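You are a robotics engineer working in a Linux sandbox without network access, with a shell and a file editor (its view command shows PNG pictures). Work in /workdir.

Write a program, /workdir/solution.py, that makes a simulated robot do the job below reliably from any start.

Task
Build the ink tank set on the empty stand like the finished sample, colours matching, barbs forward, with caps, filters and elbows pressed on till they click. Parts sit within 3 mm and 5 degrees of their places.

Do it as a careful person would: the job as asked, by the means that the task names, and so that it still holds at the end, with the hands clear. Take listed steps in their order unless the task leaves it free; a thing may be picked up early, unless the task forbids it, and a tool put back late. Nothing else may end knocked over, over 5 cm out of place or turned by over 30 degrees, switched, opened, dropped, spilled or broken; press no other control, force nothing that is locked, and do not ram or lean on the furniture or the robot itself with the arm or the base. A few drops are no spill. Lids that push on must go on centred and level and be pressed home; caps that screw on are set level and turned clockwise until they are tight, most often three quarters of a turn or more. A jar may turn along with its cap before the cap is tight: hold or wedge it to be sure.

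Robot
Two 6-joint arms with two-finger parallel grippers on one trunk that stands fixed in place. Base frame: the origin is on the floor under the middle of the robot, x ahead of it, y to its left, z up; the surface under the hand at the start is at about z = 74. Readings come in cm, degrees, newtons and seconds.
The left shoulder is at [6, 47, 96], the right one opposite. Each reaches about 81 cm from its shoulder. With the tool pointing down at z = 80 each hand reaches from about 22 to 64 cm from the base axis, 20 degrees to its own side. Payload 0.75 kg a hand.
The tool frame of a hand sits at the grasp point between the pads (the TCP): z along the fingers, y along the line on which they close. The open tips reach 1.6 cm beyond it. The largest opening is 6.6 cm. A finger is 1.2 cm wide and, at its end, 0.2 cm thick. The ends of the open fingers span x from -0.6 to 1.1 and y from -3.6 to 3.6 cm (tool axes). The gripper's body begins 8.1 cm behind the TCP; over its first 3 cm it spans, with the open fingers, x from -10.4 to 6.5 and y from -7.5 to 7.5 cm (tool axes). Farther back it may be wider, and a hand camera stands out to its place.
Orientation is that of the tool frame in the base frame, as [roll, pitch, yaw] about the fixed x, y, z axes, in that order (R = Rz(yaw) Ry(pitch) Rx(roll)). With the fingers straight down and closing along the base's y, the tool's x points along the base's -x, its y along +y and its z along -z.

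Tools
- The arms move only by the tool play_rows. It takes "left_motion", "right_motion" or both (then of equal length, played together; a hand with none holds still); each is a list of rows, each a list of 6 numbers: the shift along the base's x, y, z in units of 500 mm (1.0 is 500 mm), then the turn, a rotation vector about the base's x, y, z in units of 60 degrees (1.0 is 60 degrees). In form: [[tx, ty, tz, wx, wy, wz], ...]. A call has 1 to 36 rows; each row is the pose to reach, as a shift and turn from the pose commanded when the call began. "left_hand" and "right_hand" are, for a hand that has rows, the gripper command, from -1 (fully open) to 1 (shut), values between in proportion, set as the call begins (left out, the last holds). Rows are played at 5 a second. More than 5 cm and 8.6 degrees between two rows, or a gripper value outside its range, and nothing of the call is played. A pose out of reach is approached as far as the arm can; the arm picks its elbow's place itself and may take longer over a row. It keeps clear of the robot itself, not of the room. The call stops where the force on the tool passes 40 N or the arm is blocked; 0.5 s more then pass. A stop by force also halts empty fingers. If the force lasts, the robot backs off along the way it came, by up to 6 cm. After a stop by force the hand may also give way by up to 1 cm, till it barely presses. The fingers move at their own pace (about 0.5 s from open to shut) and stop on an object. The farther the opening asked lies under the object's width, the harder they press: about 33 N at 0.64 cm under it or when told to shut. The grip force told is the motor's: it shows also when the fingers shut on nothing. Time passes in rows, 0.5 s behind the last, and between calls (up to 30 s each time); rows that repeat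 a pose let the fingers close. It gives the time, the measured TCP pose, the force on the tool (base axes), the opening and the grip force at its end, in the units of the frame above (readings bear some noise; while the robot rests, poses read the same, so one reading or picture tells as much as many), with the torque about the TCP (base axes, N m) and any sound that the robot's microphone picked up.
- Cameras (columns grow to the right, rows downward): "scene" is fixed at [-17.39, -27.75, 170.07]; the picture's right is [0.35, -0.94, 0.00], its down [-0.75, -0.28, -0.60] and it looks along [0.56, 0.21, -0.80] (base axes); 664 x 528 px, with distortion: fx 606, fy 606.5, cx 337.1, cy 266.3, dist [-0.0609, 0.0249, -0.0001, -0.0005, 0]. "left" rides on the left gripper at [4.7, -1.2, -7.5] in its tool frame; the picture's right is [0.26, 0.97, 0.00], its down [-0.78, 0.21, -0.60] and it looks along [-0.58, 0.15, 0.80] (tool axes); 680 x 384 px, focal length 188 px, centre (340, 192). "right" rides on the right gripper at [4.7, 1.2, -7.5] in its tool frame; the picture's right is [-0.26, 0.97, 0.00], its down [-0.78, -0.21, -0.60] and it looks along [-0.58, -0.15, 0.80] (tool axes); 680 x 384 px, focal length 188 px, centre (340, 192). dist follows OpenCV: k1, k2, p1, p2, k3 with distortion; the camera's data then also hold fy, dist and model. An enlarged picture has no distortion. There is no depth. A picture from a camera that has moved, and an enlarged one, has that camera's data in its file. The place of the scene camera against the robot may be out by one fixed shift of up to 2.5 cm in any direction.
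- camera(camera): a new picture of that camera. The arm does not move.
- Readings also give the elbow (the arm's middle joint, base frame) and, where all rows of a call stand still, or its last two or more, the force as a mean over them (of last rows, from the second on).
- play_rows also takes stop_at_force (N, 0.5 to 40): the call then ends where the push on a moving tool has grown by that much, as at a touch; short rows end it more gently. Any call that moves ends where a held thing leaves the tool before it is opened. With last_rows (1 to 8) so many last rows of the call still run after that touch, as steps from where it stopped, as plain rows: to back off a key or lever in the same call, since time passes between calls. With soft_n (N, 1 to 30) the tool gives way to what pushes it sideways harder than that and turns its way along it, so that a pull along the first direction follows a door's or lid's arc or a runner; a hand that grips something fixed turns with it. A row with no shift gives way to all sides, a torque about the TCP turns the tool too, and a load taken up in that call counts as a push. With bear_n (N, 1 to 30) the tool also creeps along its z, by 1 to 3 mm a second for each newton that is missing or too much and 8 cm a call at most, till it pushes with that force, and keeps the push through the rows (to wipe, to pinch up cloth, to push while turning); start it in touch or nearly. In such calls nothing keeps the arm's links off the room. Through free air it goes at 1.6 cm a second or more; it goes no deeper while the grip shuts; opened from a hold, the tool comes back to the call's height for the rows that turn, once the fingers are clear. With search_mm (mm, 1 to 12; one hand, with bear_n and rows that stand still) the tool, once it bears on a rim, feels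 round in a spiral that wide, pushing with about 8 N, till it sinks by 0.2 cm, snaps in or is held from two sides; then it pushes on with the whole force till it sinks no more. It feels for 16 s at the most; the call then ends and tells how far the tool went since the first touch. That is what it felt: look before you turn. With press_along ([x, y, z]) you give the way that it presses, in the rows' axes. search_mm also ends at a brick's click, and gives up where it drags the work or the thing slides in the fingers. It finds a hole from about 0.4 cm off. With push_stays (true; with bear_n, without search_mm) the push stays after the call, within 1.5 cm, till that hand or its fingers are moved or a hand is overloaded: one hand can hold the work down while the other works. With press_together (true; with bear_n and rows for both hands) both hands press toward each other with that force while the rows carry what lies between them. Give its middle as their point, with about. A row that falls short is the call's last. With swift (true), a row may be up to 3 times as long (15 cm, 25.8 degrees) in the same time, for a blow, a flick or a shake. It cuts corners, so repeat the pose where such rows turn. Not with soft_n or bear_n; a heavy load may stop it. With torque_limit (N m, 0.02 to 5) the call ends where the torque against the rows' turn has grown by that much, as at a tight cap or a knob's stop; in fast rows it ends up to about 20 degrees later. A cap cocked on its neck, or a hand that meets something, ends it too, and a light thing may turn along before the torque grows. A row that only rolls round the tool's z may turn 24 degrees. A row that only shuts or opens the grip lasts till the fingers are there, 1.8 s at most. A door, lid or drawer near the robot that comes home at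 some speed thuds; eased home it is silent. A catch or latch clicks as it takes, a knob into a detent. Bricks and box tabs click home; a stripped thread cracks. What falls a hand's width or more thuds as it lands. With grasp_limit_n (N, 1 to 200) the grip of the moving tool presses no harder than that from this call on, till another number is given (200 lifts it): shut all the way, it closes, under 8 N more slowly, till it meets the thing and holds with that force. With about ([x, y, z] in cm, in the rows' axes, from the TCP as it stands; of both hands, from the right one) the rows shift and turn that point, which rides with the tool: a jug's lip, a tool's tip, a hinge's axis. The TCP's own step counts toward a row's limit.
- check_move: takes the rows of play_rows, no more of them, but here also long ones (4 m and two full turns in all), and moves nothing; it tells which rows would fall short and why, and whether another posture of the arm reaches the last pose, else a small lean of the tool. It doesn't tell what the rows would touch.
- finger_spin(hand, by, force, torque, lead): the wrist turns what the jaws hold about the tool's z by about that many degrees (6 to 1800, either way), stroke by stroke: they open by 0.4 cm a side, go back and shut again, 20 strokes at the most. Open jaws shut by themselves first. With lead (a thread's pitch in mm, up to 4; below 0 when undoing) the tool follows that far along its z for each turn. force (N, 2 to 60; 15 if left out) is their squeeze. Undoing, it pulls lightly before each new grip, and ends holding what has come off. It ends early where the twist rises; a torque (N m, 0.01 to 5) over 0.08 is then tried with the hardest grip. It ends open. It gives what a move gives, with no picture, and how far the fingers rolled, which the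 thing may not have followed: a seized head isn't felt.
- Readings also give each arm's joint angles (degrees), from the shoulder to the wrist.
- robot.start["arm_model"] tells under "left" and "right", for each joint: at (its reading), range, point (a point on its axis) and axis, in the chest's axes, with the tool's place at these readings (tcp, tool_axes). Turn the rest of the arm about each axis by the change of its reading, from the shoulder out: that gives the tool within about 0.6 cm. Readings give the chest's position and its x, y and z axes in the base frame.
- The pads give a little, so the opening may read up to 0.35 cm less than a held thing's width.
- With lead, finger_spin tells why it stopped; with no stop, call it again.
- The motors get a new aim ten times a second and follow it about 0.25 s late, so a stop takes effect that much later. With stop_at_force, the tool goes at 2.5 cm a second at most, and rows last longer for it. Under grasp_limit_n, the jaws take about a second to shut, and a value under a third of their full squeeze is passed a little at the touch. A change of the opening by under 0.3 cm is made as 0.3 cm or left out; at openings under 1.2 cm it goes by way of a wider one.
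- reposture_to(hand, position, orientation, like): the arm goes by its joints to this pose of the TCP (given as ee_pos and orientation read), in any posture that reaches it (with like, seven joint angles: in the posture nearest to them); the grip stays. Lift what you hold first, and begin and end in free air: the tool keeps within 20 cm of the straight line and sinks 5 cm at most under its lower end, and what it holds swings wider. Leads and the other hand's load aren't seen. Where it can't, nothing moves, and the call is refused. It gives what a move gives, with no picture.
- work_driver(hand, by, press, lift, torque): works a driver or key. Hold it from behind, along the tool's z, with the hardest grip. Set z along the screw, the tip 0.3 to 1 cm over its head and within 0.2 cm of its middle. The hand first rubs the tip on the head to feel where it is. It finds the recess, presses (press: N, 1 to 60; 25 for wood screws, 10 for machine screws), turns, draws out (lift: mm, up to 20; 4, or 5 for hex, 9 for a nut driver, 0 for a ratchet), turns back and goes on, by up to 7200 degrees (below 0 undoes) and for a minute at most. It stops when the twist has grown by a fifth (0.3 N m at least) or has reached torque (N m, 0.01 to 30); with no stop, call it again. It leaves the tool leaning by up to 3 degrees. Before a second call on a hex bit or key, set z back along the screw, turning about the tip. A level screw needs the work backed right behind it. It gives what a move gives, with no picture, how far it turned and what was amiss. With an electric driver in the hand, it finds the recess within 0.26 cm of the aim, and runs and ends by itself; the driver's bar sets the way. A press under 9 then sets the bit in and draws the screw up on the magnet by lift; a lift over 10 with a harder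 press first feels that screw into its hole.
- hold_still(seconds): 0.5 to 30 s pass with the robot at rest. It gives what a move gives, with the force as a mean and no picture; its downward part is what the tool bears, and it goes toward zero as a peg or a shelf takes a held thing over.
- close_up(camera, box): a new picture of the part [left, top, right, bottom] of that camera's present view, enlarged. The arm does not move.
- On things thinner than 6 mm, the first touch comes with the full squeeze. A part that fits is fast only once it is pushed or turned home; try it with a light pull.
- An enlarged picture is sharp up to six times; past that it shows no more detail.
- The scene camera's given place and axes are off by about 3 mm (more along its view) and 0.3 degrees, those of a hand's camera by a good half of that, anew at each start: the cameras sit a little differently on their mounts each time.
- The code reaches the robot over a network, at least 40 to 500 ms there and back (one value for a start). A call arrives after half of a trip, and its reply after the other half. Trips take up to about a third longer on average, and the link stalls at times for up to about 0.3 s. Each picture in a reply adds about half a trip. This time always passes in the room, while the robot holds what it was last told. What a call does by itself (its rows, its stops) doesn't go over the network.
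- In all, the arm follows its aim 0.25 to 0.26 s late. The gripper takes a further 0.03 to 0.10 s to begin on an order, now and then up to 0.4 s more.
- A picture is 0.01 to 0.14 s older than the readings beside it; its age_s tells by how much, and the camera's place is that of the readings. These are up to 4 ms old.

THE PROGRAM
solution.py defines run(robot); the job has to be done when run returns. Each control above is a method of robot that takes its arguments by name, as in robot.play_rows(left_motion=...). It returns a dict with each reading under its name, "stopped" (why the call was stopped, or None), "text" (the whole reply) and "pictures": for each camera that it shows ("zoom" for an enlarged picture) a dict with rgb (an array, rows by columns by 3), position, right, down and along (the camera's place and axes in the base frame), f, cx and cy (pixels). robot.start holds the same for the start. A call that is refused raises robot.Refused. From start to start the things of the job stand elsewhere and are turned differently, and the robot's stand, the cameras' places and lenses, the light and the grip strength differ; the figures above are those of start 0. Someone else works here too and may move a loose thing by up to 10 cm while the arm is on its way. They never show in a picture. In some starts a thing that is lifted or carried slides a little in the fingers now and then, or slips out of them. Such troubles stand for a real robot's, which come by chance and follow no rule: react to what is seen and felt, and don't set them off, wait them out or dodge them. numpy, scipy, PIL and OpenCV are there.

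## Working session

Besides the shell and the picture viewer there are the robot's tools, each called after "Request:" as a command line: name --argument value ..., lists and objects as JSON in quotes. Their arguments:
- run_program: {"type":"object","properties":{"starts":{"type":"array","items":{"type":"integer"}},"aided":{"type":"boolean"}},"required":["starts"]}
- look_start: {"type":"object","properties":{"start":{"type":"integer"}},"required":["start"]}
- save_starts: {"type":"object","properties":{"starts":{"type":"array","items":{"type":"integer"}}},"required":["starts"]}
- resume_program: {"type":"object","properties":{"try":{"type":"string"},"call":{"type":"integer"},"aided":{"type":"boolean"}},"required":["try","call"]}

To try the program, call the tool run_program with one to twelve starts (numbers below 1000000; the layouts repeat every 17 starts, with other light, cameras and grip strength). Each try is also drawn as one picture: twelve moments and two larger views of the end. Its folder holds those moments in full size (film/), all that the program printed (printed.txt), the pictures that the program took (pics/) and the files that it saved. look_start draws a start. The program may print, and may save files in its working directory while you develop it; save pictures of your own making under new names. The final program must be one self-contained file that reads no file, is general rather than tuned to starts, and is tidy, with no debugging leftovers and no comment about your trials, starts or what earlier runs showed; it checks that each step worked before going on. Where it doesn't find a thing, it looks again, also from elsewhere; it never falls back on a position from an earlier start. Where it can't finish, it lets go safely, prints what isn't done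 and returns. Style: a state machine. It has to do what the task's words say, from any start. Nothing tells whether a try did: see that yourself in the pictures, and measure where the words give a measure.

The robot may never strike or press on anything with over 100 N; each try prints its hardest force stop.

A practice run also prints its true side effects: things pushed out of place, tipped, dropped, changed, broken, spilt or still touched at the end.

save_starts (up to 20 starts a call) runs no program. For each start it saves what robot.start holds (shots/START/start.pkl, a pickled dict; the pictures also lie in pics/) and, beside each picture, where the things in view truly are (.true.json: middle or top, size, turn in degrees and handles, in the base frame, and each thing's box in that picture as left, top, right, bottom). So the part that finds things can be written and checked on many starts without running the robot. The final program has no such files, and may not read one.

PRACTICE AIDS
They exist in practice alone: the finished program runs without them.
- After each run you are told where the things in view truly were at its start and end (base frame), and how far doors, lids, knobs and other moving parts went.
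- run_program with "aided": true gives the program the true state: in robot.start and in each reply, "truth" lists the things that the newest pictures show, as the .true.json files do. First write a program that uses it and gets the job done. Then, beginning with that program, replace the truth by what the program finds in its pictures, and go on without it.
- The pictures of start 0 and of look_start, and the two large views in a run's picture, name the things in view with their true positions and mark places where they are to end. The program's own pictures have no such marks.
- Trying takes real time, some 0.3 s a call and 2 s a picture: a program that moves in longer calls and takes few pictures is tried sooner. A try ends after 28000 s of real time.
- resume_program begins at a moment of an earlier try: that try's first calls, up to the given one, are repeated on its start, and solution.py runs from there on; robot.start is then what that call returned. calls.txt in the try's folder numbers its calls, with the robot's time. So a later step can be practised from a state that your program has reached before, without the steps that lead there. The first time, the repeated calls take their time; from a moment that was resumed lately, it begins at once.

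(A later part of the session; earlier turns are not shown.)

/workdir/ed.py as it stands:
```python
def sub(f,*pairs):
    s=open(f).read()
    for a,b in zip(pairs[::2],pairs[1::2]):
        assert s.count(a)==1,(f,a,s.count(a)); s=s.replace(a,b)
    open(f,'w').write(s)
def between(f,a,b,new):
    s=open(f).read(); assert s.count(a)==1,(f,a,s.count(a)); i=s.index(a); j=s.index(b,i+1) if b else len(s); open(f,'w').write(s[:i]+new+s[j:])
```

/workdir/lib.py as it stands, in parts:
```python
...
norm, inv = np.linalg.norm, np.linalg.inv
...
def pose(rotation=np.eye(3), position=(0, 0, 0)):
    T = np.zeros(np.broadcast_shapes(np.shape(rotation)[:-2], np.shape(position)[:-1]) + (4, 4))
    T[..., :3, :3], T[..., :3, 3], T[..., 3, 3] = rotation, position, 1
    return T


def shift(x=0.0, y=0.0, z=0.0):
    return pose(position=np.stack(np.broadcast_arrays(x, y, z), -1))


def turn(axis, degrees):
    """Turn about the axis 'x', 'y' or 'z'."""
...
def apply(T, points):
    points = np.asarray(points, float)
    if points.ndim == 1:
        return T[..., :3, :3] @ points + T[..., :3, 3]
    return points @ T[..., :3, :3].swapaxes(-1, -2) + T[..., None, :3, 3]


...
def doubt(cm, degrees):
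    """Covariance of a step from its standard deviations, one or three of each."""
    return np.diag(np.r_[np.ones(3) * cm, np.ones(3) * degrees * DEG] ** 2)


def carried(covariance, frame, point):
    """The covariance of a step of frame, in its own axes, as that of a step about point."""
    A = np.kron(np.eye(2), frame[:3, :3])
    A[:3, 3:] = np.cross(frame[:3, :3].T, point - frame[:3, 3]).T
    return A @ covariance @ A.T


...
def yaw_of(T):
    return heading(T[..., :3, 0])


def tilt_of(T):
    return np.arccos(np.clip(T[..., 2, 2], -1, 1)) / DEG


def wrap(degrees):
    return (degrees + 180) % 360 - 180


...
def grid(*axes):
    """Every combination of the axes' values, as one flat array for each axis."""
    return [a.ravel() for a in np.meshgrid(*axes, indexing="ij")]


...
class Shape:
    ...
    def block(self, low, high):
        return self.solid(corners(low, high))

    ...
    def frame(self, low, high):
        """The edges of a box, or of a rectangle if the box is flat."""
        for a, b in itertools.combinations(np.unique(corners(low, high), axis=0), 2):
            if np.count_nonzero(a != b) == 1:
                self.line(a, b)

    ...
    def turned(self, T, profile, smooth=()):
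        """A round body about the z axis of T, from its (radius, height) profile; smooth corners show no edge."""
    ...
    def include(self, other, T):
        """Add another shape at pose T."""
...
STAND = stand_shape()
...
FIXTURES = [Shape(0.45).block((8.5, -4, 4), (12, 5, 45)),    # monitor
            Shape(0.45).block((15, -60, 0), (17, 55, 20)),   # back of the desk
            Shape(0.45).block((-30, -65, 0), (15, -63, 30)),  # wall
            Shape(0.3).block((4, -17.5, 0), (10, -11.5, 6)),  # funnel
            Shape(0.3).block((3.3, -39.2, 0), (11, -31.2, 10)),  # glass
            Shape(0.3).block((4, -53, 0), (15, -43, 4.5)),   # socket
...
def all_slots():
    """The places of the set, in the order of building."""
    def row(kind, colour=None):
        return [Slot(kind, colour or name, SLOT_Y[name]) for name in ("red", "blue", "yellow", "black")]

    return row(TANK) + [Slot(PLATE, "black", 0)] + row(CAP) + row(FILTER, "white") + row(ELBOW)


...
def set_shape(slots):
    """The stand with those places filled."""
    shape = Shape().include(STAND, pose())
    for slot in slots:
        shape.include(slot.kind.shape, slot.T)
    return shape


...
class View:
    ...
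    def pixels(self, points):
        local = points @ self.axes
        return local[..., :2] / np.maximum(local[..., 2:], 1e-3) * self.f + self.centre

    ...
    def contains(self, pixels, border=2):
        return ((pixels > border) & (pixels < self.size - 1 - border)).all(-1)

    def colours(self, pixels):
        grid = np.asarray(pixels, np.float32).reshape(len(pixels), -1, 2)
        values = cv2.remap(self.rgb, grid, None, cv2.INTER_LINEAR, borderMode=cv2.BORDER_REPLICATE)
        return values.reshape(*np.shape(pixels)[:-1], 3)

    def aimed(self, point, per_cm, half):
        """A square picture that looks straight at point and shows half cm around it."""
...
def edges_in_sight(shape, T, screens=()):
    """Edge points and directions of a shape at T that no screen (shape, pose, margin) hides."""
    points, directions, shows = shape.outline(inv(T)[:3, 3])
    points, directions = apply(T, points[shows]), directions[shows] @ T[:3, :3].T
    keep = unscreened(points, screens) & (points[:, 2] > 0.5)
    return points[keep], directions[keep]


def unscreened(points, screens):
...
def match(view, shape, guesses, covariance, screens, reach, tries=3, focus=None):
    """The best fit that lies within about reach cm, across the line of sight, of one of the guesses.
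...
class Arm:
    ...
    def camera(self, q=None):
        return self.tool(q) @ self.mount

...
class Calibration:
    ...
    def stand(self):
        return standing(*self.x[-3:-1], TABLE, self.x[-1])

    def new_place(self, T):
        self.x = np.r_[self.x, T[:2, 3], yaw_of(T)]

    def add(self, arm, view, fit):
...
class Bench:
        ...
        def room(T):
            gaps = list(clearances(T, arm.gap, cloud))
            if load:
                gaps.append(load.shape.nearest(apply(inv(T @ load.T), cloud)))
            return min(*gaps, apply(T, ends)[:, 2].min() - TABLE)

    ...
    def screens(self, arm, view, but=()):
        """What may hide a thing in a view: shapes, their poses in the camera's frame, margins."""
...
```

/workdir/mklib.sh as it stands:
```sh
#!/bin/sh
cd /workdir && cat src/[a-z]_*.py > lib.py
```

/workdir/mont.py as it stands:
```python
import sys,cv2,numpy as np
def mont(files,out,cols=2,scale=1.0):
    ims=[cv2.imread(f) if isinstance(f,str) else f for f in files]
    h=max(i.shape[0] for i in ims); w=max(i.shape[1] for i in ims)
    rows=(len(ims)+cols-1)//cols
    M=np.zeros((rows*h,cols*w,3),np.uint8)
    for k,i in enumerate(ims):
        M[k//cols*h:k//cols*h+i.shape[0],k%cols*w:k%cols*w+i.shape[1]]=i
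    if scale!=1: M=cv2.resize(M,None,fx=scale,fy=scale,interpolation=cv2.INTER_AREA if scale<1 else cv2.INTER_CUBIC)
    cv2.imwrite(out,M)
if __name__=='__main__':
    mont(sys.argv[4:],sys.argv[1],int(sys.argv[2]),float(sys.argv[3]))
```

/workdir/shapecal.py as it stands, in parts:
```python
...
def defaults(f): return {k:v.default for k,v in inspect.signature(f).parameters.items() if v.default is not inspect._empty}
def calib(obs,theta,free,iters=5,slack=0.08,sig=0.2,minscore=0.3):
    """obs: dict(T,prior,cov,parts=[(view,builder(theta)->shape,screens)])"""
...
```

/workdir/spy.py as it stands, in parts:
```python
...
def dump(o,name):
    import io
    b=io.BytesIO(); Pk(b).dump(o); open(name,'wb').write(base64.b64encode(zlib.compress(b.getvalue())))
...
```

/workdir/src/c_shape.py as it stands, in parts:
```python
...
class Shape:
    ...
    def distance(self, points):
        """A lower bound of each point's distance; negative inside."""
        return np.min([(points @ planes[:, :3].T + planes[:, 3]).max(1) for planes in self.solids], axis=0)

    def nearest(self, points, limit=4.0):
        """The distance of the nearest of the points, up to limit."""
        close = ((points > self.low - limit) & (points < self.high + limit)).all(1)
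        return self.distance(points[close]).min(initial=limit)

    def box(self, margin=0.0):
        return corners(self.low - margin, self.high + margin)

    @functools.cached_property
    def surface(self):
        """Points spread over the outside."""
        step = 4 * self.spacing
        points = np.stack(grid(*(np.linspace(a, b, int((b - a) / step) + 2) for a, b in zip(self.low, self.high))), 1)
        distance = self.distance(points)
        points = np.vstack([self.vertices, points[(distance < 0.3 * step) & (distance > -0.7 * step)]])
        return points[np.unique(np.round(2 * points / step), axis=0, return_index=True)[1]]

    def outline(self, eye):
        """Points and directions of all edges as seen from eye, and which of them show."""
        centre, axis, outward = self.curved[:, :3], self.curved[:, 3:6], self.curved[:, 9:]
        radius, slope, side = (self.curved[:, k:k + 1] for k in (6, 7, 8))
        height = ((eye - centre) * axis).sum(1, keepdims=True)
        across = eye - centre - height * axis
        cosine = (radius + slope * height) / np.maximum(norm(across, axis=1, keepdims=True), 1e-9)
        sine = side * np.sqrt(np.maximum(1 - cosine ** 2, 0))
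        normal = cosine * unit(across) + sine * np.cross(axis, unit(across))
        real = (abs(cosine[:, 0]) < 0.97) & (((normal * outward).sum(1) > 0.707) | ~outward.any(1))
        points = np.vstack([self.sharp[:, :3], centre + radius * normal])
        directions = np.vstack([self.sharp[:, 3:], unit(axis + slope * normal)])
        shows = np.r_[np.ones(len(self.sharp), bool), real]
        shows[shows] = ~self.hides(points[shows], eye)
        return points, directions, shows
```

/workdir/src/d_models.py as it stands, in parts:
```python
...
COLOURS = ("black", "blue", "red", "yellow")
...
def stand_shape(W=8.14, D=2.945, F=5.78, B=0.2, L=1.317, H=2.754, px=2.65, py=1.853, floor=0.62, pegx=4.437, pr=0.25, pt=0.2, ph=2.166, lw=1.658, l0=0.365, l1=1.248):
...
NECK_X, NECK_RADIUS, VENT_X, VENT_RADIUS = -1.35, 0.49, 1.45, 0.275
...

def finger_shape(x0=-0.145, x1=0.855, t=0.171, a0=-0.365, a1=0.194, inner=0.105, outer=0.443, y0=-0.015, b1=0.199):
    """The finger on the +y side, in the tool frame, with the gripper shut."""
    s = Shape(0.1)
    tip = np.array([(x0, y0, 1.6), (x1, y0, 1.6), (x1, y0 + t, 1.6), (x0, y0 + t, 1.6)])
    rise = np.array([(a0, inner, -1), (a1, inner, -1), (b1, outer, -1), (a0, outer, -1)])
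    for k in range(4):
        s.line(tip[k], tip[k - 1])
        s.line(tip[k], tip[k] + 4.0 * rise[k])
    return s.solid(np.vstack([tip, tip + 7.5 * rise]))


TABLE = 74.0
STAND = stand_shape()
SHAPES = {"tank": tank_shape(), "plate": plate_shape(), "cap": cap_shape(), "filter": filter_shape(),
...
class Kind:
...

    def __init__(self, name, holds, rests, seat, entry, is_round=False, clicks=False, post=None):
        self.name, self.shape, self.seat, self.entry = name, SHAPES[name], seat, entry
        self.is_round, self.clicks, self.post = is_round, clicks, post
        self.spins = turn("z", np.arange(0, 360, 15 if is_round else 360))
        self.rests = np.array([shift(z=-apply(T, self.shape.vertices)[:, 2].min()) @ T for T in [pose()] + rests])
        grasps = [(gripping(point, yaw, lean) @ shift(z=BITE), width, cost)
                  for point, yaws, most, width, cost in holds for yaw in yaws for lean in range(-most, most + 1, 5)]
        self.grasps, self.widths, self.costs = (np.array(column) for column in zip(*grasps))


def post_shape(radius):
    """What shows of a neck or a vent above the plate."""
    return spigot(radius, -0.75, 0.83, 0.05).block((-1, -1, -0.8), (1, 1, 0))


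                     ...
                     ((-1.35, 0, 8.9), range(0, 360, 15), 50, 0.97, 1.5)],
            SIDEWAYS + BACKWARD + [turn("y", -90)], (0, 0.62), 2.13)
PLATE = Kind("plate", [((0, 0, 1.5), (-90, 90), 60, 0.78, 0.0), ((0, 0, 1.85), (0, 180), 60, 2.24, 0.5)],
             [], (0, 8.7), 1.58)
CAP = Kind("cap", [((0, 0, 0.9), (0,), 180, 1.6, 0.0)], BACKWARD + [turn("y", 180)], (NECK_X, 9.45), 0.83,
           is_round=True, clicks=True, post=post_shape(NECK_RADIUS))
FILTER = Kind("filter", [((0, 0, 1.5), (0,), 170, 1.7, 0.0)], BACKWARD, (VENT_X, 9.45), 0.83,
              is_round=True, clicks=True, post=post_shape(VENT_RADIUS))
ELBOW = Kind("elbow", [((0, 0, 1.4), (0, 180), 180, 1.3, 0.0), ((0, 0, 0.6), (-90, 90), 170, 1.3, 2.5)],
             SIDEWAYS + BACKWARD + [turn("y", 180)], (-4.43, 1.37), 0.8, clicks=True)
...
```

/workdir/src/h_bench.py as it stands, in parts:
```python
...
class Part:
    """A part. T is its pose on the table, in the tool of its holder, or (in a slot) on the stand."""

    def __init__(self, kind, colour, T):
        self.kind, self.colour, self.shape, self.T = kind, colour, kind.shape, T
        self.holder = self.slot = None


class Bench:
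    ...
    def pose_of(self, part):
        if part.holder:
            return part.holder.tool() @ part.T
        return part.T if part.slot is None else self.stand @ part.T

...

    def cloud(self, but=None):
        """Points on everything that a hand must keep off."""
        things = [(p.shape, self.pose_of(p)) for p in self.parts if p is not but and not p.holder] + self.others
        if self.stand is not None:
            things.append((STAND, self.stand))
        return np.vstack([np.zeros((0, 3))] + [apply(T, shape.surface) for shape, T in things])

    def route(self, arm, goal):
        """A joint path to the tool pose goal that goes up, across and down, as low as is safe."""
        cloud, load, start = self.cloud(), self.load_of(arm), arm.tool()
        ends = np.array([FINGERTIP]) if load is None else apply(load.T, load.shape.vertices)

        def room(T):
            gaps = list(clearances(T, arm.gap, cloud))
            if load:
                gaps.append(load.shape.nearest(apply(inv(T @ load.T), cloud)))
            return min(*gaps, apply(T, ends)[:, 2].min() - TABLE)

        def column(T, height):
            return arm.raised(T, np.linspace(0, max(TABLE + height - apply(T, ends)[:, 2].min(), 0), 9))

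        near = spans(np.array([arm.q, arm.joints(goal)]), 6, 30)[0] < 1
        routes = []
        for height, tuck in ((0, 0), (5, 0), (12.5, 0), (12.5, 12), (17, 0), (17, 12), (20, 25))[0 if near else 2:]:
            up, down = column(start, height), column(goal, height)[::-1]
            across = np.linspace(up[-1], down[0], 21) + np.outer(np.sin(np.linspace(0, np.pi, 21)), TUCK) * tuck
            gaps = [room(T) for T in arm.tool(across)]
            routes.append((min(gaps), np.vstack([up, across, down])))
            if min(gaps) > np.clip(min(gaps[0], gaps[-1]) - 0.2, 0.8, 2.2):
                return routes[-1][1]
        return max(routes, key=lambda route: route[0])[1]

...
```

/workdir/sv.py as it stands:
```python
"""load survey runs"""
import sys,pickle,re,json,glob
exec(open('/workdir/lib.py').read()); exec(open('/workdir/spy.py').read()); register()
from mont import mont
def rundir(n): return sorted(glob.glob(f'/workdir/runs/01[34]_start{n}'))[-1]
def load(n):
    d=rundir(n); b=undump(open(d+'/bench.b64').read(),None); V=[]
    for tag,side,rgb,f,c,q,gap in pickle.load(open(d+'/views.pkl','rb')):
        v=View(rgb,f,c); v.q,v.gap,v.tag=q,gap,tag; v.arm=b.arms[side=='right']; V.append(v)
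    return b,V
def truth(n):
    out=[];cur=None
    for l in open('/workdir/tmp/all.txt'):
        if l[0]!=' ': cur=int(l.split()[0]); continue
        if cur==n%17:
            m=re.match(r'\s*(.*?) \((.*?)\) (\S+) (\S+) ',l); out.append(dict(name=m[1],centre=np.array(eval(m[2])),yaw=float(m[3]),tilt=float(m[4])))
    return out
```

View /workdir/tmp/m.png

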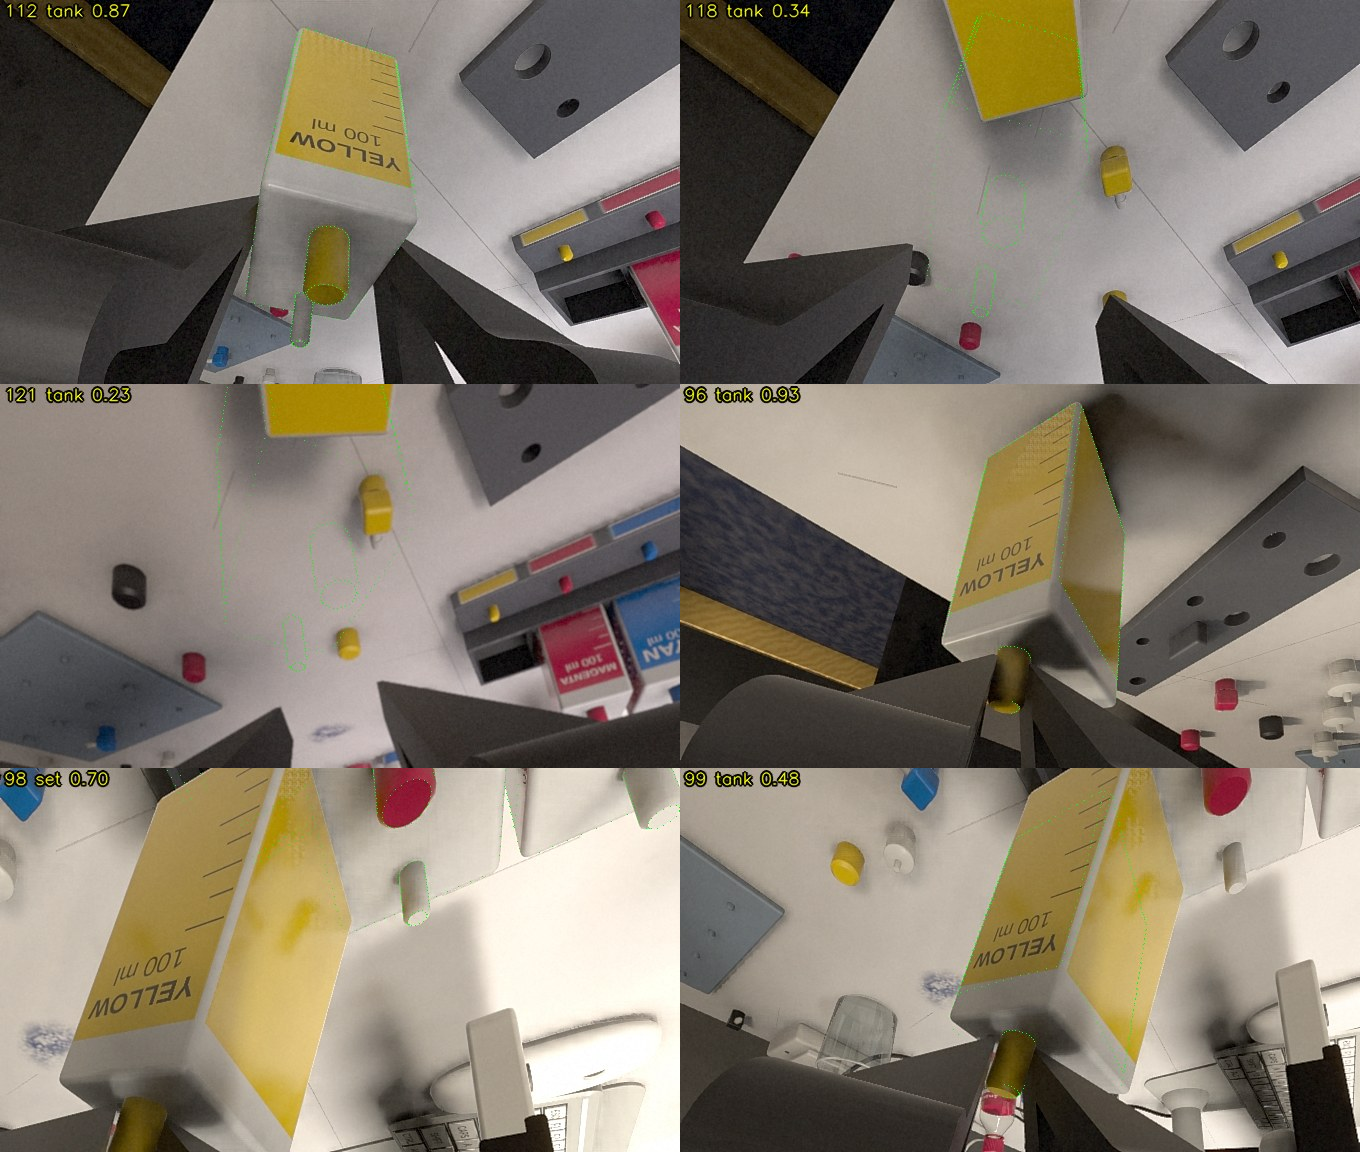

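```bash
cd /workdir && cat e9.py | tail -22; python3 - <<'E'
from sv import *
b,V=load(0); print([(v.tag,round(v.f)) for v in V])
S=[v for v in V if 'surv' in v.tag]
mont([v.rgb[:,:,::-1].astype(np.uint8) for v in S[:9]],'tmp/m.png',3,0.75)
E
```

```text
            b.go(a,gripping((38,sg*8,98),-sg*15,20),WIDEST)
            v=a.picture(apply(shift(52,0,TABLE),STAND.box((12,12,0)))); keep('first',a,v)
            f=search_stand(b,a,v,(53,0)); W=a.camera()@f.T; say('search',f.score,f.count,W[:3,3],yaw_of(W),tilt_of(W))
            say('mount',find_mount(a))
            if b.stand is None: cal.new_place(W)
            cal.add(a,v,f); used=[a.q]
            for reach in (3,2,1.5,1.2,1.2):
                b.stand=cal.stand(); b.others=[(s,b.stand) for s in(BACK_OF_DESK,SAMPLE_ZONE,TANK_ZONE)]
                P=np.array(b.viewpoints(a,apply(b.stand,STAND.middle),(25,30,38),(5,15,25,35))); Q=a.joints(P)
                T=P[np.argmax(norm((Q[:,None]-used)*[2,1,1,1,1,.5],axis=2).min(1))]; b.go(a,T,WIDEST); used.append(a.q)
                v,f=stand_fit(b,a,reach); say('stand',a.q.round(),round(f.score,2),f.count,step_between(b.stand,a.camera()@f.T)/[1,1,1,DEG,DEG,DEG]); keep('stand',a,v)
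                if f.score>.5: cal.add(a,v,f)
                if reach in(2,1.5): keep('wide',a,a.view_of(spy.camera(camera=a.side)['pictures'][a.side]))
            b.stand=cal.stand(); say('STAND',cal.x[-3:])
            for x,y,w,h in ([(4,20,9,14),(-10,12,17,12),(-10,28,17,12),(-8,44,17,12)] if sg>0 else [(-10,-3,17,8),(-8,-15,17,8),(-8,-27,17,8),(-8,-38,17,8),(-8,-49,17,8)]):
                c=apply(b.stand,(x,y,0)); P=np.array(b.viewpoints(a,c,(30,34),(-20,-10,0,10,20)))
                C=P@a.mount; d=unit(c-C[:,:3,3])
                cost=strain(a.joints(P))+3*C[:,1 if w>h else 0,0]**2+((np.arccos(-d[:,2])/DEG-20)/20)**2+np.maximum(-42-P[:,1,3],0)+abs(a.joints(P)-a.q).max(1)/250
                b.go(a,P[np.argmin(cost)]); v=a.picture(c+corners((-w,-h,0),(w,h,0))); keep('survey',a,v); say('survey',a.q.round(),v.f,cost.min())
        dump(b,'bench.b64')
    except Exception: print(traceback.format_exc())
    finally: spy.save(); pickle.dump(V,open('views.pkl','wb'))
[('first', 335), ('stand', 453), ('stand', 477), ('wide', 188), ('stand', 439), ('wide', 188), ('stand', 453), ('stand', 735), ('survey', 454), ('survey', 368), ('survey', 437), ('survey', 366), ('first', 324), ('stand', 456), ('stand', 522), ('wide', 188), ('stand', 428), ('wide', 188), ('stand', 416), ('stand', 464), ('survey', 419), ('survey', 500), ('survey', 500), ('survey', 442), ('survey', 469)]
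```

View /workdir/tmp/m.png

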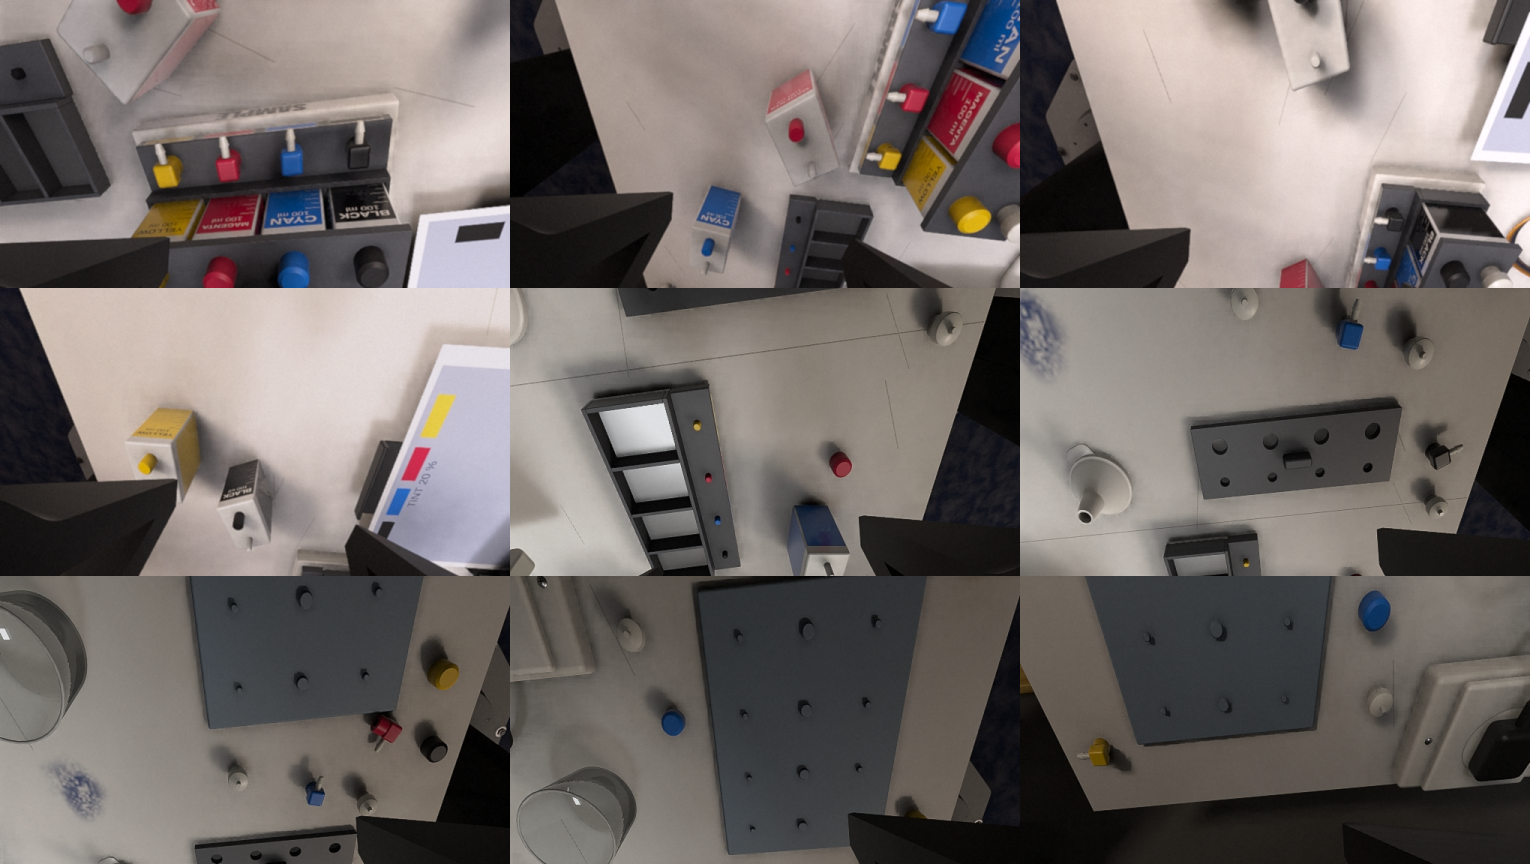

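```bash
cd /workdir && cat t13.py | head -40; cat >> sv.py <<'E'
def load2(n):
    """survey data, recalibrated with the present models"""
    f=f'/workdir/tmp/cal{n}.pkl'; b,V=load(n)
    if not os.path.exists(f):
        S=b.stand@shift(z=-.2); F=[(v,inv(v.arm.camera(v.q))@S) for v in V if v.tag in('first','stand')]; cal=Calibration(b.arms); cal.new_place(S)
        for v,T in F:
            fit=match(v,STAND,[T],carried(doubt(.5,1.5),pose(),T[:3,3]),b.screens(v.arm,v),1.2)
            if fit.score>.5: cal.add(v.arm,v,fit)
        pickle.dump(([a.errors for a in b.arms],cal.stand()),open(f,'wb'))
    E,S=pickle.load(open(f,'rb')); b.stand=b.room=S
    for a,e in zip(b.arms,E): a.errors=e
    b.others=[(s,S) for s in FIXTURES]+[(set_shape(tuple(all_slots())),S@shift(5.4,20.83,2.32))]
    return b,V
def ortho(v,T,x,y,z,k=20):
    X,Y=np.meshgrid(np.arange(*x,1/k),np.arange(*y,1/k)); P=np.stack([X,Y,0*X+z],-1)
    return v.colours(v.pixels(apply(inv(v.arm.camera(v.q))@T,P.reshape(-1,3)).reshape(P.shape)))
E
python3 - <<'E'
from sv import *
I=[]
for n in range(17):
    b,V=load2(n); S=[v for v in V if v.tag=='survey']
    im=np.clip(255*(ortho(S[7],b.room,(-27,3),(-53,-23),.6,10)[:,:,::-1]/255)**.6,0,255).astype(np.uint8).copy(); cv2.putText(im,str(n),(3,14),0,.5,(0,255,255)); I.append(im)
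mont(I,'tmp/m.png',6,.85)
E
```

```text
from shapecal import *
import sv,lib,os
def fromrun(run,name,minf=0):
    out=[]; log=pickle.load(open(f'runs/{run}/log.pkl','rb')); n0=int(open(f'runs/{run}/states.txt').readline().split()[0])
    files=dict(zip([n0+i for i,l in enumerate(log) if l[0]=='close_up'],sorted(glob.glob(f'runs/{run}/pics/*zoom.png'),key=lambda f:int(f.split('/')[-1].split('_')[0]))))
    for n,nm,T,f,c,q,gap in pickle.load(open(f'runs/{run}/fits.pkl','rb')):
        if nm!=name: continue
        p=load(files[n]); st=[l for l in open(f'runs/{run}/states.txt') if int(l.split()[0])<n][-1]; b=sv.undump(st.split()[2],None)
        a=min(b.bench.arms,key=lambda a:norm(a.camera(q)[:3,3]-p['position'])); v=mkview(p); v.q=q; v.gap=gap
        W=a.camera(q)@T; but=[x for x in b.bench.parts if x.kind.name==name and norm((b.bench.pose_of(x) if not x.holder else a.tool(q)@x.T)[:2,3]-W[:2,3])<1.5]
        out.append((v,T,b.bench.screens(a,v,but),b))
    return out
if __name__=='__main__':
  obs=[]
  for n in ():
    b,V=sv.load(n)
    for v in [v for v in V if v.tag=='stand'][n%2::2]:
        v.__class__=lib.View; scr=b.screens(v.arm,v); T=inv(v.arm.camera(v.q))@b.stand@shift(z=-.25); T=Fit([v],STAND,T,T,doubt(.5,2),scr,.2).T
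        obs.append(dict(T=T,prior=T,cov=doubt(1,3),parts=[(v,stand_shape,scr)]))
  
  for name,f,fixed in (('tank',tank_shape,('X',)),('elbow',elbow_shape,('R',))):
    obs=[dict(T=T,prior=T,cov=doubt(1,3),parts=[(v,f,scr)]) for run in ('015_start5','015_start2','015_start9') for v,T,scr,b in fromrun(run,name)]
    th=defaults(f); calib(obs,th,[k for k in th if k not in fixed],5,.08)
  for name,f,fixed in (('cap',cap_shape,('R',)),('filter',filter_shape,('R',))):
    obs=[]
    for r in ('runs/005_start0','runs/005_start15'):
      for t,h,p,l in pics(r):
        if name not in t: continue
        v=mkview(p); B=inv(campose(p)); Ts=[B@sv.truth_pose(x)[1] for x in l['truth'] if x['name']==t]; T=min(Ts,key=lambda T:norm(v.pixels(T[:3,3])-v.size/2)); scr=fscreen(p,l,h)
        F=match(v,SHAPES[name],variants(T,(0,),(0,-.1,.1,-.2,.2)),doubt(2,4),scr,3); obs.append(dict(T=F.T,prior=F.T,cov=doubt(1,3),parts=[(v,f,scr)]))
    th=defaults(f); calib(obs,th,[k for k in th if k not in fixed],5,.08)
```

View /workdir/tmp/m.png

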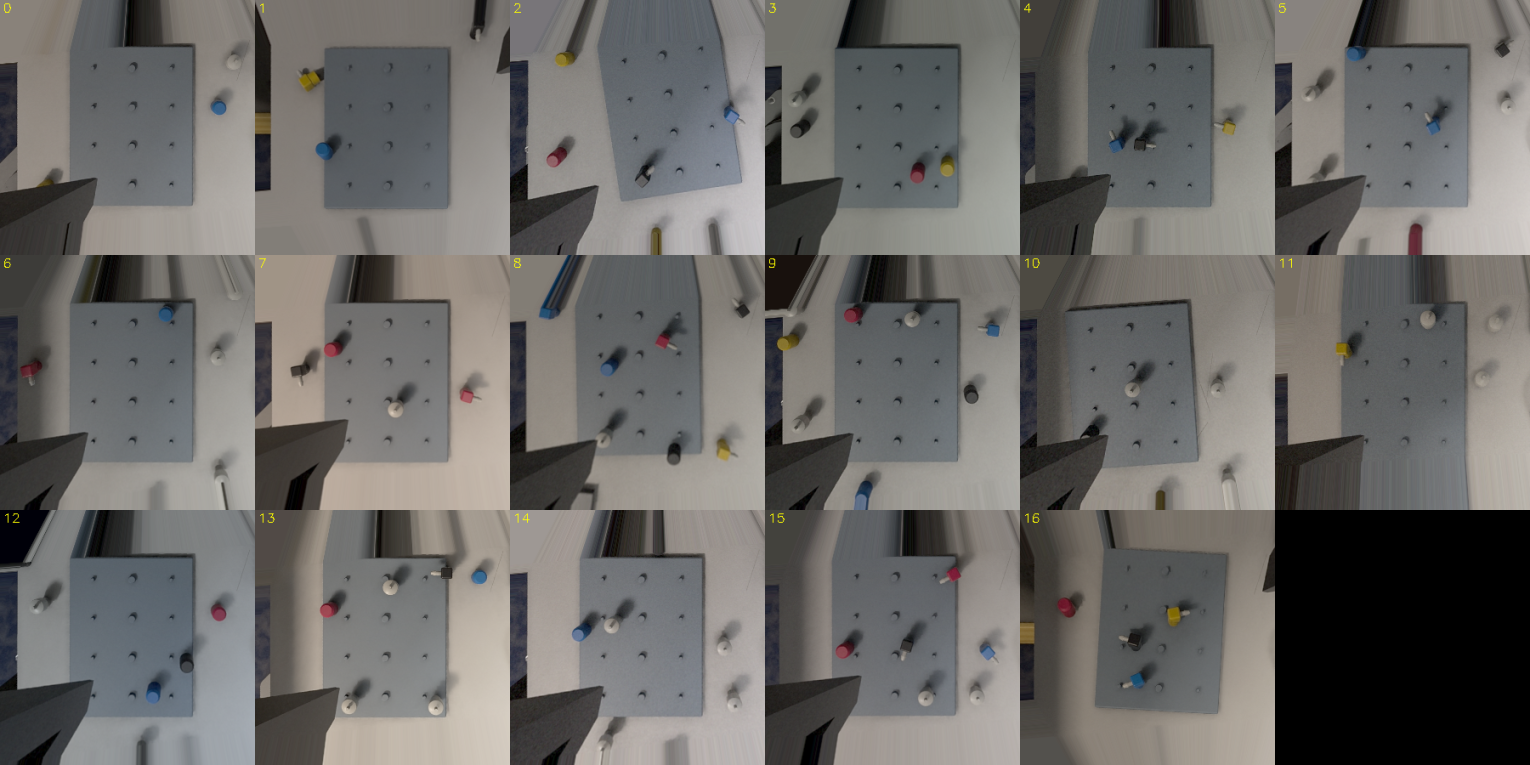

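```bash
cd /workdir && cat > t18.py <<'E'
from shapecal import *
import sv,lib
def board(X=7.25,Y=9.4,H=.6,px=4.5,py=4.6,r=.38,r2=.18,top=1.3,top2=1.3):
    s=Shape(.25).block((-X,-Y,0),(X,Y,H)); s.frame((-X,-Y,H),(X,Y,H))
    for x,rr,t in((-px,r2,top2),(0,r,top),(px,r2,top2)):
        for y in(-1.5,-.5,.5,1.5): s.include(Shape(.15).turned(shift(x,y*py),[(rr,H),(rr,t)]),pose())
    return s
obs=[]
for n in(0,3,4,5,6,7,9,12,13,14,15):
    b,V=sv.load2(n)
    for v in [v for v in V if v.tag=='survey'][6:9]:
        v.__class__=lib.View; scr=b.screens(v.arm,v); T=inv(v.arm.camera(v.q))@b.stand@shift(-11.6,-38.1); F=match(v,board(),[T],doubt(.5,1),scr,1); T=F.T
        obs.append(dict(T=T,prior=T,cov=doubt(.1,.3),parts=[(v,board,scr)]))
    print(n,F.score,(inv(b.stand)@v.arm.camera(v.q)@T)[:3,3])
th=defaults(board); calib(obs,th,[k for k in th if k!='H'],5,.15)
E
python3 t18.py 2>&1 | tail -20
```

```text
0 0.6464470677240033 [-11.19 -38.23  -0.23]
3 0.636986305586541 [-11.26 -38.23   0.17]
4 0.7460054685653359 [-11.81 -37.86   0.12]
5 0.6105778365956726 [-11.32 -38.33   0.13]
6 0.6267722272377738 [-11.31 -38.34   0.13]
7 0.6218808712522045 [-11.28 -38.06  -0.15]
9 0.6505310089964847 [-11.37 -38.32   0.04]
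12 0.8650647504838286 [-11.45 -37.91   0.58]
13 0.6718145343412895 [-11.99 -37.7    0.14]
14 0.6287309714359778 [-11.41 -38.37  -0.01]
15 0.6182988420945558 [-11.66 -38.35  -0.1 ]
scores [0.69 0.67 0.52 0.67 0.61 0.49 0.55 0.62 0.5  0.68 0.6  0.47 0.69 0.59 0.45 0.63 0.55 0.51 0.7  0.56 0.47 0.68 0.61 0.71 0.68 0.63 0.44 0.67 0.54 0.48 0.67 0.61 0.48]
X=7.249(0.005), Y=9.386(0.007), px=4.559(0.004), py=4.577(0.005), r=0.370(0.003), r2=0.166(0.002), top=0.969(0.021), top2=0.937(0.018)
```

```bash
cd /workdir && python3 - <<'E'
from ed import *
f='src/d_models.py'
sub(f,'def finger_shape(','''def board_shape():
    s = Shape(0.25).block((-7.25, -9.4, 0), (7.25, 9.4, 0.6))
    s.frame((-7.25, -9.4, 0.6), (7.25, 9.4, 0.6))
    for x, y in zip(*grid((-4.6, 0, 4.6), (-6.9, -2.3, 2.3, 6.9))):
        radius = 0.17 if x else 0.37
        s.include(Shape(0.15).turned(pose(), [(radius, 0.6), (radius, 1.1)]), shift(x, y))
    return s


def finger_shape(''','STAND = stand_shape()','STAND, BOARD = stand_shape(), board_shape()')
E
cat > src/j_find.py <<'E'
# ----------------------------------------------------------------------------
# Finding parts whose place is not known.
# ----------------------------------------------------------------------------

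BENCH_LOW, BENCH_HIGH = np.array([-25.2, -53.5]), np.array([12.0, 54.0])  # from the stand


def colour_shares(view, shape, T):
    """The share of each colour in what the view shows of a shape at T (camera frame)."""
    around = view.aimed(apply(T, shape.middle), 3, shape.radius + 5).rgb.reshape(-1, 3)
    light = np.percentile(around.max(1), 75)
    rgb = view.colours(view.pixels(apply(T, shape.inside)))
    hue, saturation, value = cv2.cvtColor(rgb[None], cv2.COLOR_RGB2HSV)[0].T
    vivid = (saturation > 0.36) & (saturation * value > 0.2 * light)
    masks = {"red": vivid & (abs(wrap(hue + 10)) < 28), "yellow": vivid & (abs(hue - 48) < 22),
             "blue": vivid & (abs(hue - 215) < 35), "black": ~vivid & (value < 0.68 * light),
             "white": ~vivid & (value >= 0.68 * light)}
    return {name: mask.mean() for name, mask in masks.items()}


def open_spots(bench, arm, view, spots, border):
    """Which of the spots lie on the bench and in plain sight, at least border cm inside the view."""
    back = inv(arm.camera(view.q))
    points, place = apply(back, spots), apply(inv(bench.room), spots)[:, :2]
    screens = bench.screens(arm, view) + [(shape, back @ T, 0.4) for shape, T in bench.things() if shape is not BOARD]
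    return (((place > BENCH_LOW) & (place < BENCH_HIGH)).all(1) & (points[:, 2] > 1) & unscreened(points, screens)
            & view.contains(view.pixels(points), border * view.f / points[:, 2:]))


def small_things(bench, arm, view):
    """Spots over the table round which edges run every way."""
    smooth = np.log(cv2.GaussianBlur(view.rgb, (0, 0), 1.0) + 20)
    gx, gy = cv2.Sobel(smooth, -1, 1, 0) / 8, cv2.Sobel(smooth, -1, 0, 1) / 8
    xx, yy, xy = (gx * gx).mean(2), (gy * gy).mean(2), (gx * gy).mean(2)
    camera = arm.camera(view.q)
    per_cm = view.f / (camera[2, 3] - TABLE)
    xx, yy, xy = [cv2.GaussianBlur(a / (xx + yy + 0.02 ** 2), (0, 0), 0.8 * per_cm) for a in (xx, yy, xy)]
    busy = (xx + yy) / 2 - np.hypot((xx - yy) / 2, xy)
    rows, columns = np.nonzero((busy == cv2.dilate(busy, np.ones((9, 9)))) & (busy > np.median(busy) + 0.03))
    order = np.argsort(-busy[rows, columns])
    rays = view.rays(np.c_[columns, rows][order]) @ camera[:3, :3].T
    spots = camera[:3, 3] + rays * (TABLE + 1 - camera[2, 3]) / np.minimum(rays[:, 2:], -0.01)
    return spots[open_spots(bench, arm, view, spots, 1.0)]


E
./mklib.sh; cat > t19.py <<'E'
from sv import *
D=[];N=0
for n in range(17):
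    b,V=load2(n); T=[t for t in truth(n) if 'tank' not in t['name']]; best=np.full(len(T),9.)
    for v in [v for v in V if v.tag=='survey']:
        S=small_things(b,v.arm,v); N+=len(S); C=np.array([t['centre'] for t in T])
        for k in np.nonzero(open_spots(b,v.arm,v,C,1.5))[0]:
            d=norm(S[:,:2]-C[k,:2],axis=1).min(initial=9); D.append(d); best[k]=min(best[k],d)
    print(n,[(t['name'],(t['centre']-b.room[:3,3]).round(1).tolist(),round(d,1)) for t,d in zip(T,best) if d>1.3])
print(N/17,len(D),np.percentile(D,[50,80,90,95,98]))
E
python3 t19.py
```

```text
Traceback (most recent call last):
  File "/workdir/t19.py", line 6, in <module>
    S=small_things(b,v.arm,v); N+=len(S); C=np.array([t['centre'] for t in T])
  File "<string>", line 1147, in small_things
  File "<string>", line 1129, in open_spots
AttributeError: 'Bench' object has no attribute 'things'
```

```bash
cd /workdir && python3 - <<'E'
from ed import *
between('src/h_bench.py','    def cloud(','    def route(','''    def things(self, but=None):
        """Shape and pose of everything that a hand must keep off."""
        things = [(p.shape, self.pose_of(p)) for p in self.parts if p is not but and not p.holder] + self.others
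        return things if self.stand is None else things + [(STAND, self.stand)]

    def cloud(self, but=None):
        return np.vstack([np.zeros((0, 3))] + [apply(T, shape.surface) for shape, T in self.things(but)])

''')
sub('src/c_shape.py','    def outline(self','''    @functools.cached_property
    def inside(self):
        """Points spread through the bulk."""
        points = np.stack(grid(*np.linspace(self.low, self.high, 11).T), 1)
        return points[self.distance(points) < -0.15]

    def outline(self''')
E
./mklib.sh; python3 t19.py
```

```text
0 [('black filler cap', [-23.0, -25.3, 0.8], np.float64(1.8)), ('red filler cap', [-16.1, -1.2, 0.8], np.float64(1.4)), ('black outlet elbow', [-21.8, -14.3, 1.0], np.float64(1.4))]
1 []
2 []
3 [('red outlet elbow', [-7.0, -11.8, 1.0], np.float64(1.6))]
4 [('red outlet elbow', [-11.0, -49.7, 1.0], np.float64(1.9))]
5 []
6 [('red outlet elbow', [-22.6, -39.1, 1.0], np.float64(1.5))]
7 [('blue filler cap', [-11.3, -15.8, 0.8], np.float64(1.3))]
8 []
9 [('blue filler cap', [-15.8, -25.3, 0.8], np.float64(2.0)), ('yellow filler cap', [-24.7, -43.0, 0.8], np.float64(1.3))]
10 [('blue outlet elbow', [-20.5, -15.9, 1.0], np.float64(1.4))]
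11 []
12 []
13 [('black filler cap', [-16.1, -24.3, 0.8], np.float64(2.1)), ('red outlet elbow', [-18.2, -9.3, 1.0], np.float64(1.5)), ('white disc filter', [-11.4, -49.9, 1.3], np.float64(1.7))]
14 []
15 [('blue filler cap', [-4.9, -16.8, 0.8], np.float64(1.5))]
16 []
114.47058823529412 272 [0.71 1.06 1.31 1.62 2.04]
```

```bash
cd /workdir && awk '/^[0-9]/{n=$1} /^ /{s=$0; sub(/.*\) /,"",s); split(s,a," "); if (a[2]+0>3) print n,$0}' tmp/all.txt | head; head -4 tmp/all.txt; cat >> src/j_find.py <<'E'
def best_fit(bench, arm, view, shape, rests, spot, reach):
    """Score and pose of the best fit of a shape that lies in one of the rests, within reach cm of spot."""
    camera = arm.camera(view.q)
    middles = apply(rests, shape.middle) * (1, 1, 0)
    guesses = inv(camera) @ pose(position=np.r_[spot[:2], bench.floor(spot)] - middles) @ rests
    covariance = carried(doubt((9, 9, 0.3), (1.5, 1.5, 20)), pose(camera[:3, :3].T), np.zeros(3))
    fit = match(view, shape, guesses, covariance, bench.screens(arm, view), reach)
    whole = len(edges_in_sight(shape, fit.T)[0])
    return fit.score * min(1, 1.6 * fit.count / whole), camera @ fit.T


def identify(bench, arm, view, kinds, spot, reach, upright=False):
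    """The part of one of the kinds that best explains what the view shows near spot, or None."""
    parts = []
    for kind in kinds:
        score, T = best_fit(bench, arm, view, kind.shape, kind.upright if upright else kind.lies, spot, reach)
        shares = colour_shares(view, kind.shape, inv(arm.camera(view.q)) @ T)
        colour = max(kind.colours, key=lambda name: shares[name] * (0.25 if name == "black" else 1))
        parts.append(Part(kind, colour, T, score * min(1, shares[colour] / kind.share)))
    return parts


E
python3 - <<'E'
from ed import *
sub('src/h_bench.py','''    def __init__(self, kind, colour, T):
        self.kind, self.colour, self.shape, self.T = kind, colour, kind.shape, T
''','''    def __init__(self, kind, colour, T, score=1.0):
        self.kind, self.colour, self.shape, self.T, self.score = kind, colour, kind.shape, T, score
''','    def cloud(','''    def floor(self, spot):
        """The height of the table, or of the peg board, at a spot."""
        boards = [apply(inv(T), spot)[:2] for shape, T in self.others if shape is BOARD]
        return TABLE + BOARD_TOP * any((abs(place) < BOARD.high[:2]).all() for place in boards)

    def cloud(''')
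f='src/d_models.py'
sub(f,'STAND, BOARD =','BOARD_TOP = 0.6\nSTAND, BOARD =','def __init__(self, name, holds, rests, seat, entry, is_round=False, clicks=False, post=None):',
'def __init__(self, name, holds, rests, seat, entry, is_round=False, clicks=False, post=None, colours=COLOURS, share=0.6):',
'''        grasps = [(gripping''','''        self.colours, self.share = colours, share
        yaws = turn("z", np.arange(0, 360, min(20, 60 // self.shape.radius)))
        lies = [(yaws[:1] if is_round and abs(T[2, 2]) > 0.9 else yaws) @ T for T in self.rests]
        self.upright, self.lies = lies[0], np.vstack(lies)
        grasps = [(gripping''','(0, 0.62), 2.13)','(0, 0.62), 2.13, share=0.03)','(0, 8.7), 1.58)','(0, 8.7), 1.58, colours=("black",))','post=post_shape(VENT_RADIUS))','post=post_shape(VENT_RADIUS), colours=("white",))')
E
./mklib.sh; cat > t20.py <<'E'
from sv import *
for n in map(int,sys.argv[1:]):
    b,V=load2(n); T=truth(n); V=[v for v in V if v.tag=='survey']; t0=time.time()
    def near(p):
        c=apply(p.T,p.shape.middle); t=min(T,key=lambda t:norm(t['centre']-c)); d=norm(t['centre']-c)
        return (t['name'].split()[0]+' '+t['name'].split()[-1]+f" d{d:.1f} y{wrap(yaw_of(p.T)-t['yaw']-90):.0f}") if d<1.5 else f'-- {(c-b.room[:3,3]).round()}'
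    for i,v in enumerate(V[4:]):
        for s in small_things(b,v.arm,v):
            P=identify(b,v.arm,v,(CAP,FILTER,ELBOW),s,2); P.sort(key=lambda p:-p.score)
            if P[0].score>.45: print(i,near(P[0]),'|',*[f'{p.colour} {p.kind.name} {p.score:.2f} t{tilt_of(p.T):.0f};' for p in P[:2]])
    print(time.time()-t0)
E
python3 t20.py 0
```

```text
0      red outlet elbow (37.4, -28.9, 74.6) 173.0 90 (1.3, 2.4, 2.0)
4      white disc filter (38.9, -51.9, 74.8) -140.0 92 (1.7, 1.7, 2.6)
0 [-17.39 -27.75 170.07] [ 0.5574  0.2094 -0.8034] 606.0 (528, 664, 3) [34.87, 4.94, 102.74] [40.06, -40.02, 104.58] [0.0, -0.0, 96.0] 187.6 [6.0, 47.0, 0.0] [6.0, -47.0, 0.0]
     black filler cap (32.7, -27.3, 74.8) 151.0 0 (1.6, 1.6, 1.7)
     blue filler cap (54.1, -42.3, 74.8) -66.0 0 (1.6, 1.6, 1.7)
     red filler cap (39.6, -3.2, 74.8) 93.0 0 (1.6, 1.6, 1.7)
0 red cap d0.3 y-3 | red cap 0.91 t180; red elbow 0.69 t179;
0 -- [-12.   4.   1.] | black cap 0.59 t90; black elbow 0.53 t179;
0 white filter d0.4 y78 | white filter 0.79 t1; black cap 0.64 t179;
0 white filter d0.4 y78 | white filter 0.79 t1; black cap 0.64 t179;
0 -- [-12.   5.   1.] | black cap 0.61 t90; black elbow 0.57 t90;
0 -- [-13.   3.   1.] | blue cap 0.58 t90; black elbow 0.50 t90;
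0 -- [ 3. -7.  1.] | black cap 0.55 t89; black elbow 0.54 t89;
0 -- [ -2. -13.   1.] | black cap 0.51 t90; white filter 0.49 t89;
0 -- [-2. -9.  1.] | black elbow 0.61 t89; black cap 0.59 t88;
1 black elbow d0.3 y-0 | black elbow 0.87 t0; black cap 0.72 t1;
1 white filter d0.2 y78 | white filter 0.68 t1; black cap 0.63 t180;
1 white filter d0.4 y51 | white filter 0.82 t1; black cap 0.61 t179;
1 blue elbow d0.3 y-0 | blue elbow 0.82 t0; blue cap 0.65 t1;
1 tank plate d0.2 y-64 | black elbow 0.57 t91; black cap 0.54 t91;
1 -- [ -2. -17.   1.] | black cap 0.59 t90; black elbow 0.48 t88;
1 -- [-17. -18.   1.] | black cap 0.56 t91; black elbow 0.44 t1;
1 tank plate d0.2 y-39 | black elbow 0.57 t91; black cap 0.54 t91;
1 tank plate d0.5 y90 | black cap 0.58 t92; black elbow 0.57 t91;
1 -- [-17. -18.   1.] | black cap 0.56 t91; black elbow 0.47 t89;
1 -- [ -2. -13.   1.] | black cap 0.51 t90; white filter 0.47 t89;
1 -- [ -2. -13.   1.] | black cap 0.51 t90; white filter 0.47 t90;
1 -- [ -2. -17.   1.] | black cap 0.60 t90; black elbow 0.49 t88;
1 -- [-17. -13.   1.] | black cap 0.56 t90; black elbow 0.44 t90;
1 -- [-19. -11.   1.] | white filter 0.51 t90; black cap 0.00 t179;
2 red elbow d0.3 y-23 | red elbow 0.81 t89; red cap 0.51 t90;
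2 black cap d0.6 y-61 | black cap 0.94 t180; black elbow 0.65 t179;
2 yellow cap d0.5 y-125 | yellow cap 0.88 t180; yellow elbow 0.57 t179;
2 yellow cap d0.5 y-125 | yellow cap 0.88 t180; yellow elbow 0.57 t179;
2 -- [  7. -25.   1.] | white filter 0.67 t91; black cap 0.41 t91;
2 white filter d0.5 y-129 | black cap 0.77 t180; black elbow 0.65 t0;
2 blue elbow d0.3 y1 | blue elbow 0.86 t0; blue cap 0.75 t1;
2 white filter d0.3 y80 | white filter 0.81 t1; black elbow 0.61 t179;
2 -- [-16. -23.   1.] | black cap 0.62 t180; black elbow 0.54 t1;
2 yellow cap d0.5 y-125 | yellow cap 0.88 t180; yellow elbow 0.57 t179;
2 -- [-11. -31.   1.] | black cap 0.46 t180; black elbow 0.24 t179;
2 -- [ -5. -30.   1.] | black cap 0.51 t90; black elbow 0.40 t0;
3 -- [-21. -32.   1.] | black cap 0.56 t90; black elbow 0.53 t179;
3 blue cap d0.3 y156 | blue cap 0.93 t179; blue elbow 0.61 t179;
3 white filter d0.5 y116 | white filter 0.82 t0; black cap 0.10 t178;
3 -- [  5. -44.   1.] | white filter 0.49 t91; black cap 0.00 t90;
3 -- [-11. -32.   1.] | black elbow 0.47 t0; black cap 0.41 t1;
3 -- [ -5. -47.   1.] | black cap 0.47 t89; black elbow 0.42 t90;
3 -- [ -5. -30.   1.] | black elbow 0.49 t180; white filter 0.39 t90;
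3 -- [ -5. -30.   1.] | black cap 0.51 t90; black elbow 0.49 t180;
4 -- [-23. -48.   1.] | yellow elbow 0.83 t0; yellow cap 0.71 t90;
4 blue cap d0.2 y156 | blue cap 0.96 t180; blue elbow 0.56 t178;
4 blue cap d0.2 y156 | blue cap 0.96 t180; blue elbow 0.56 t178;
4 white filter d0.5 y116 | white filter 0.77 t0; black cap 0.00 t179;
4 white filter d0.5 y116 | white filter 0.77 t0; black cap 0.00 t179;
4 -- [-21. -48.   1.] | black cap 0.61 t88; black elbow 0.54 t1;
4 -- [ -5. -46.   1.] | black cap 0.46 t90; black elbow 0.43 t90;
4 -- [-18. -46.   1.] | black cap 0.48 t90; black elbow 0.34 t90;
33.5791552066803
```

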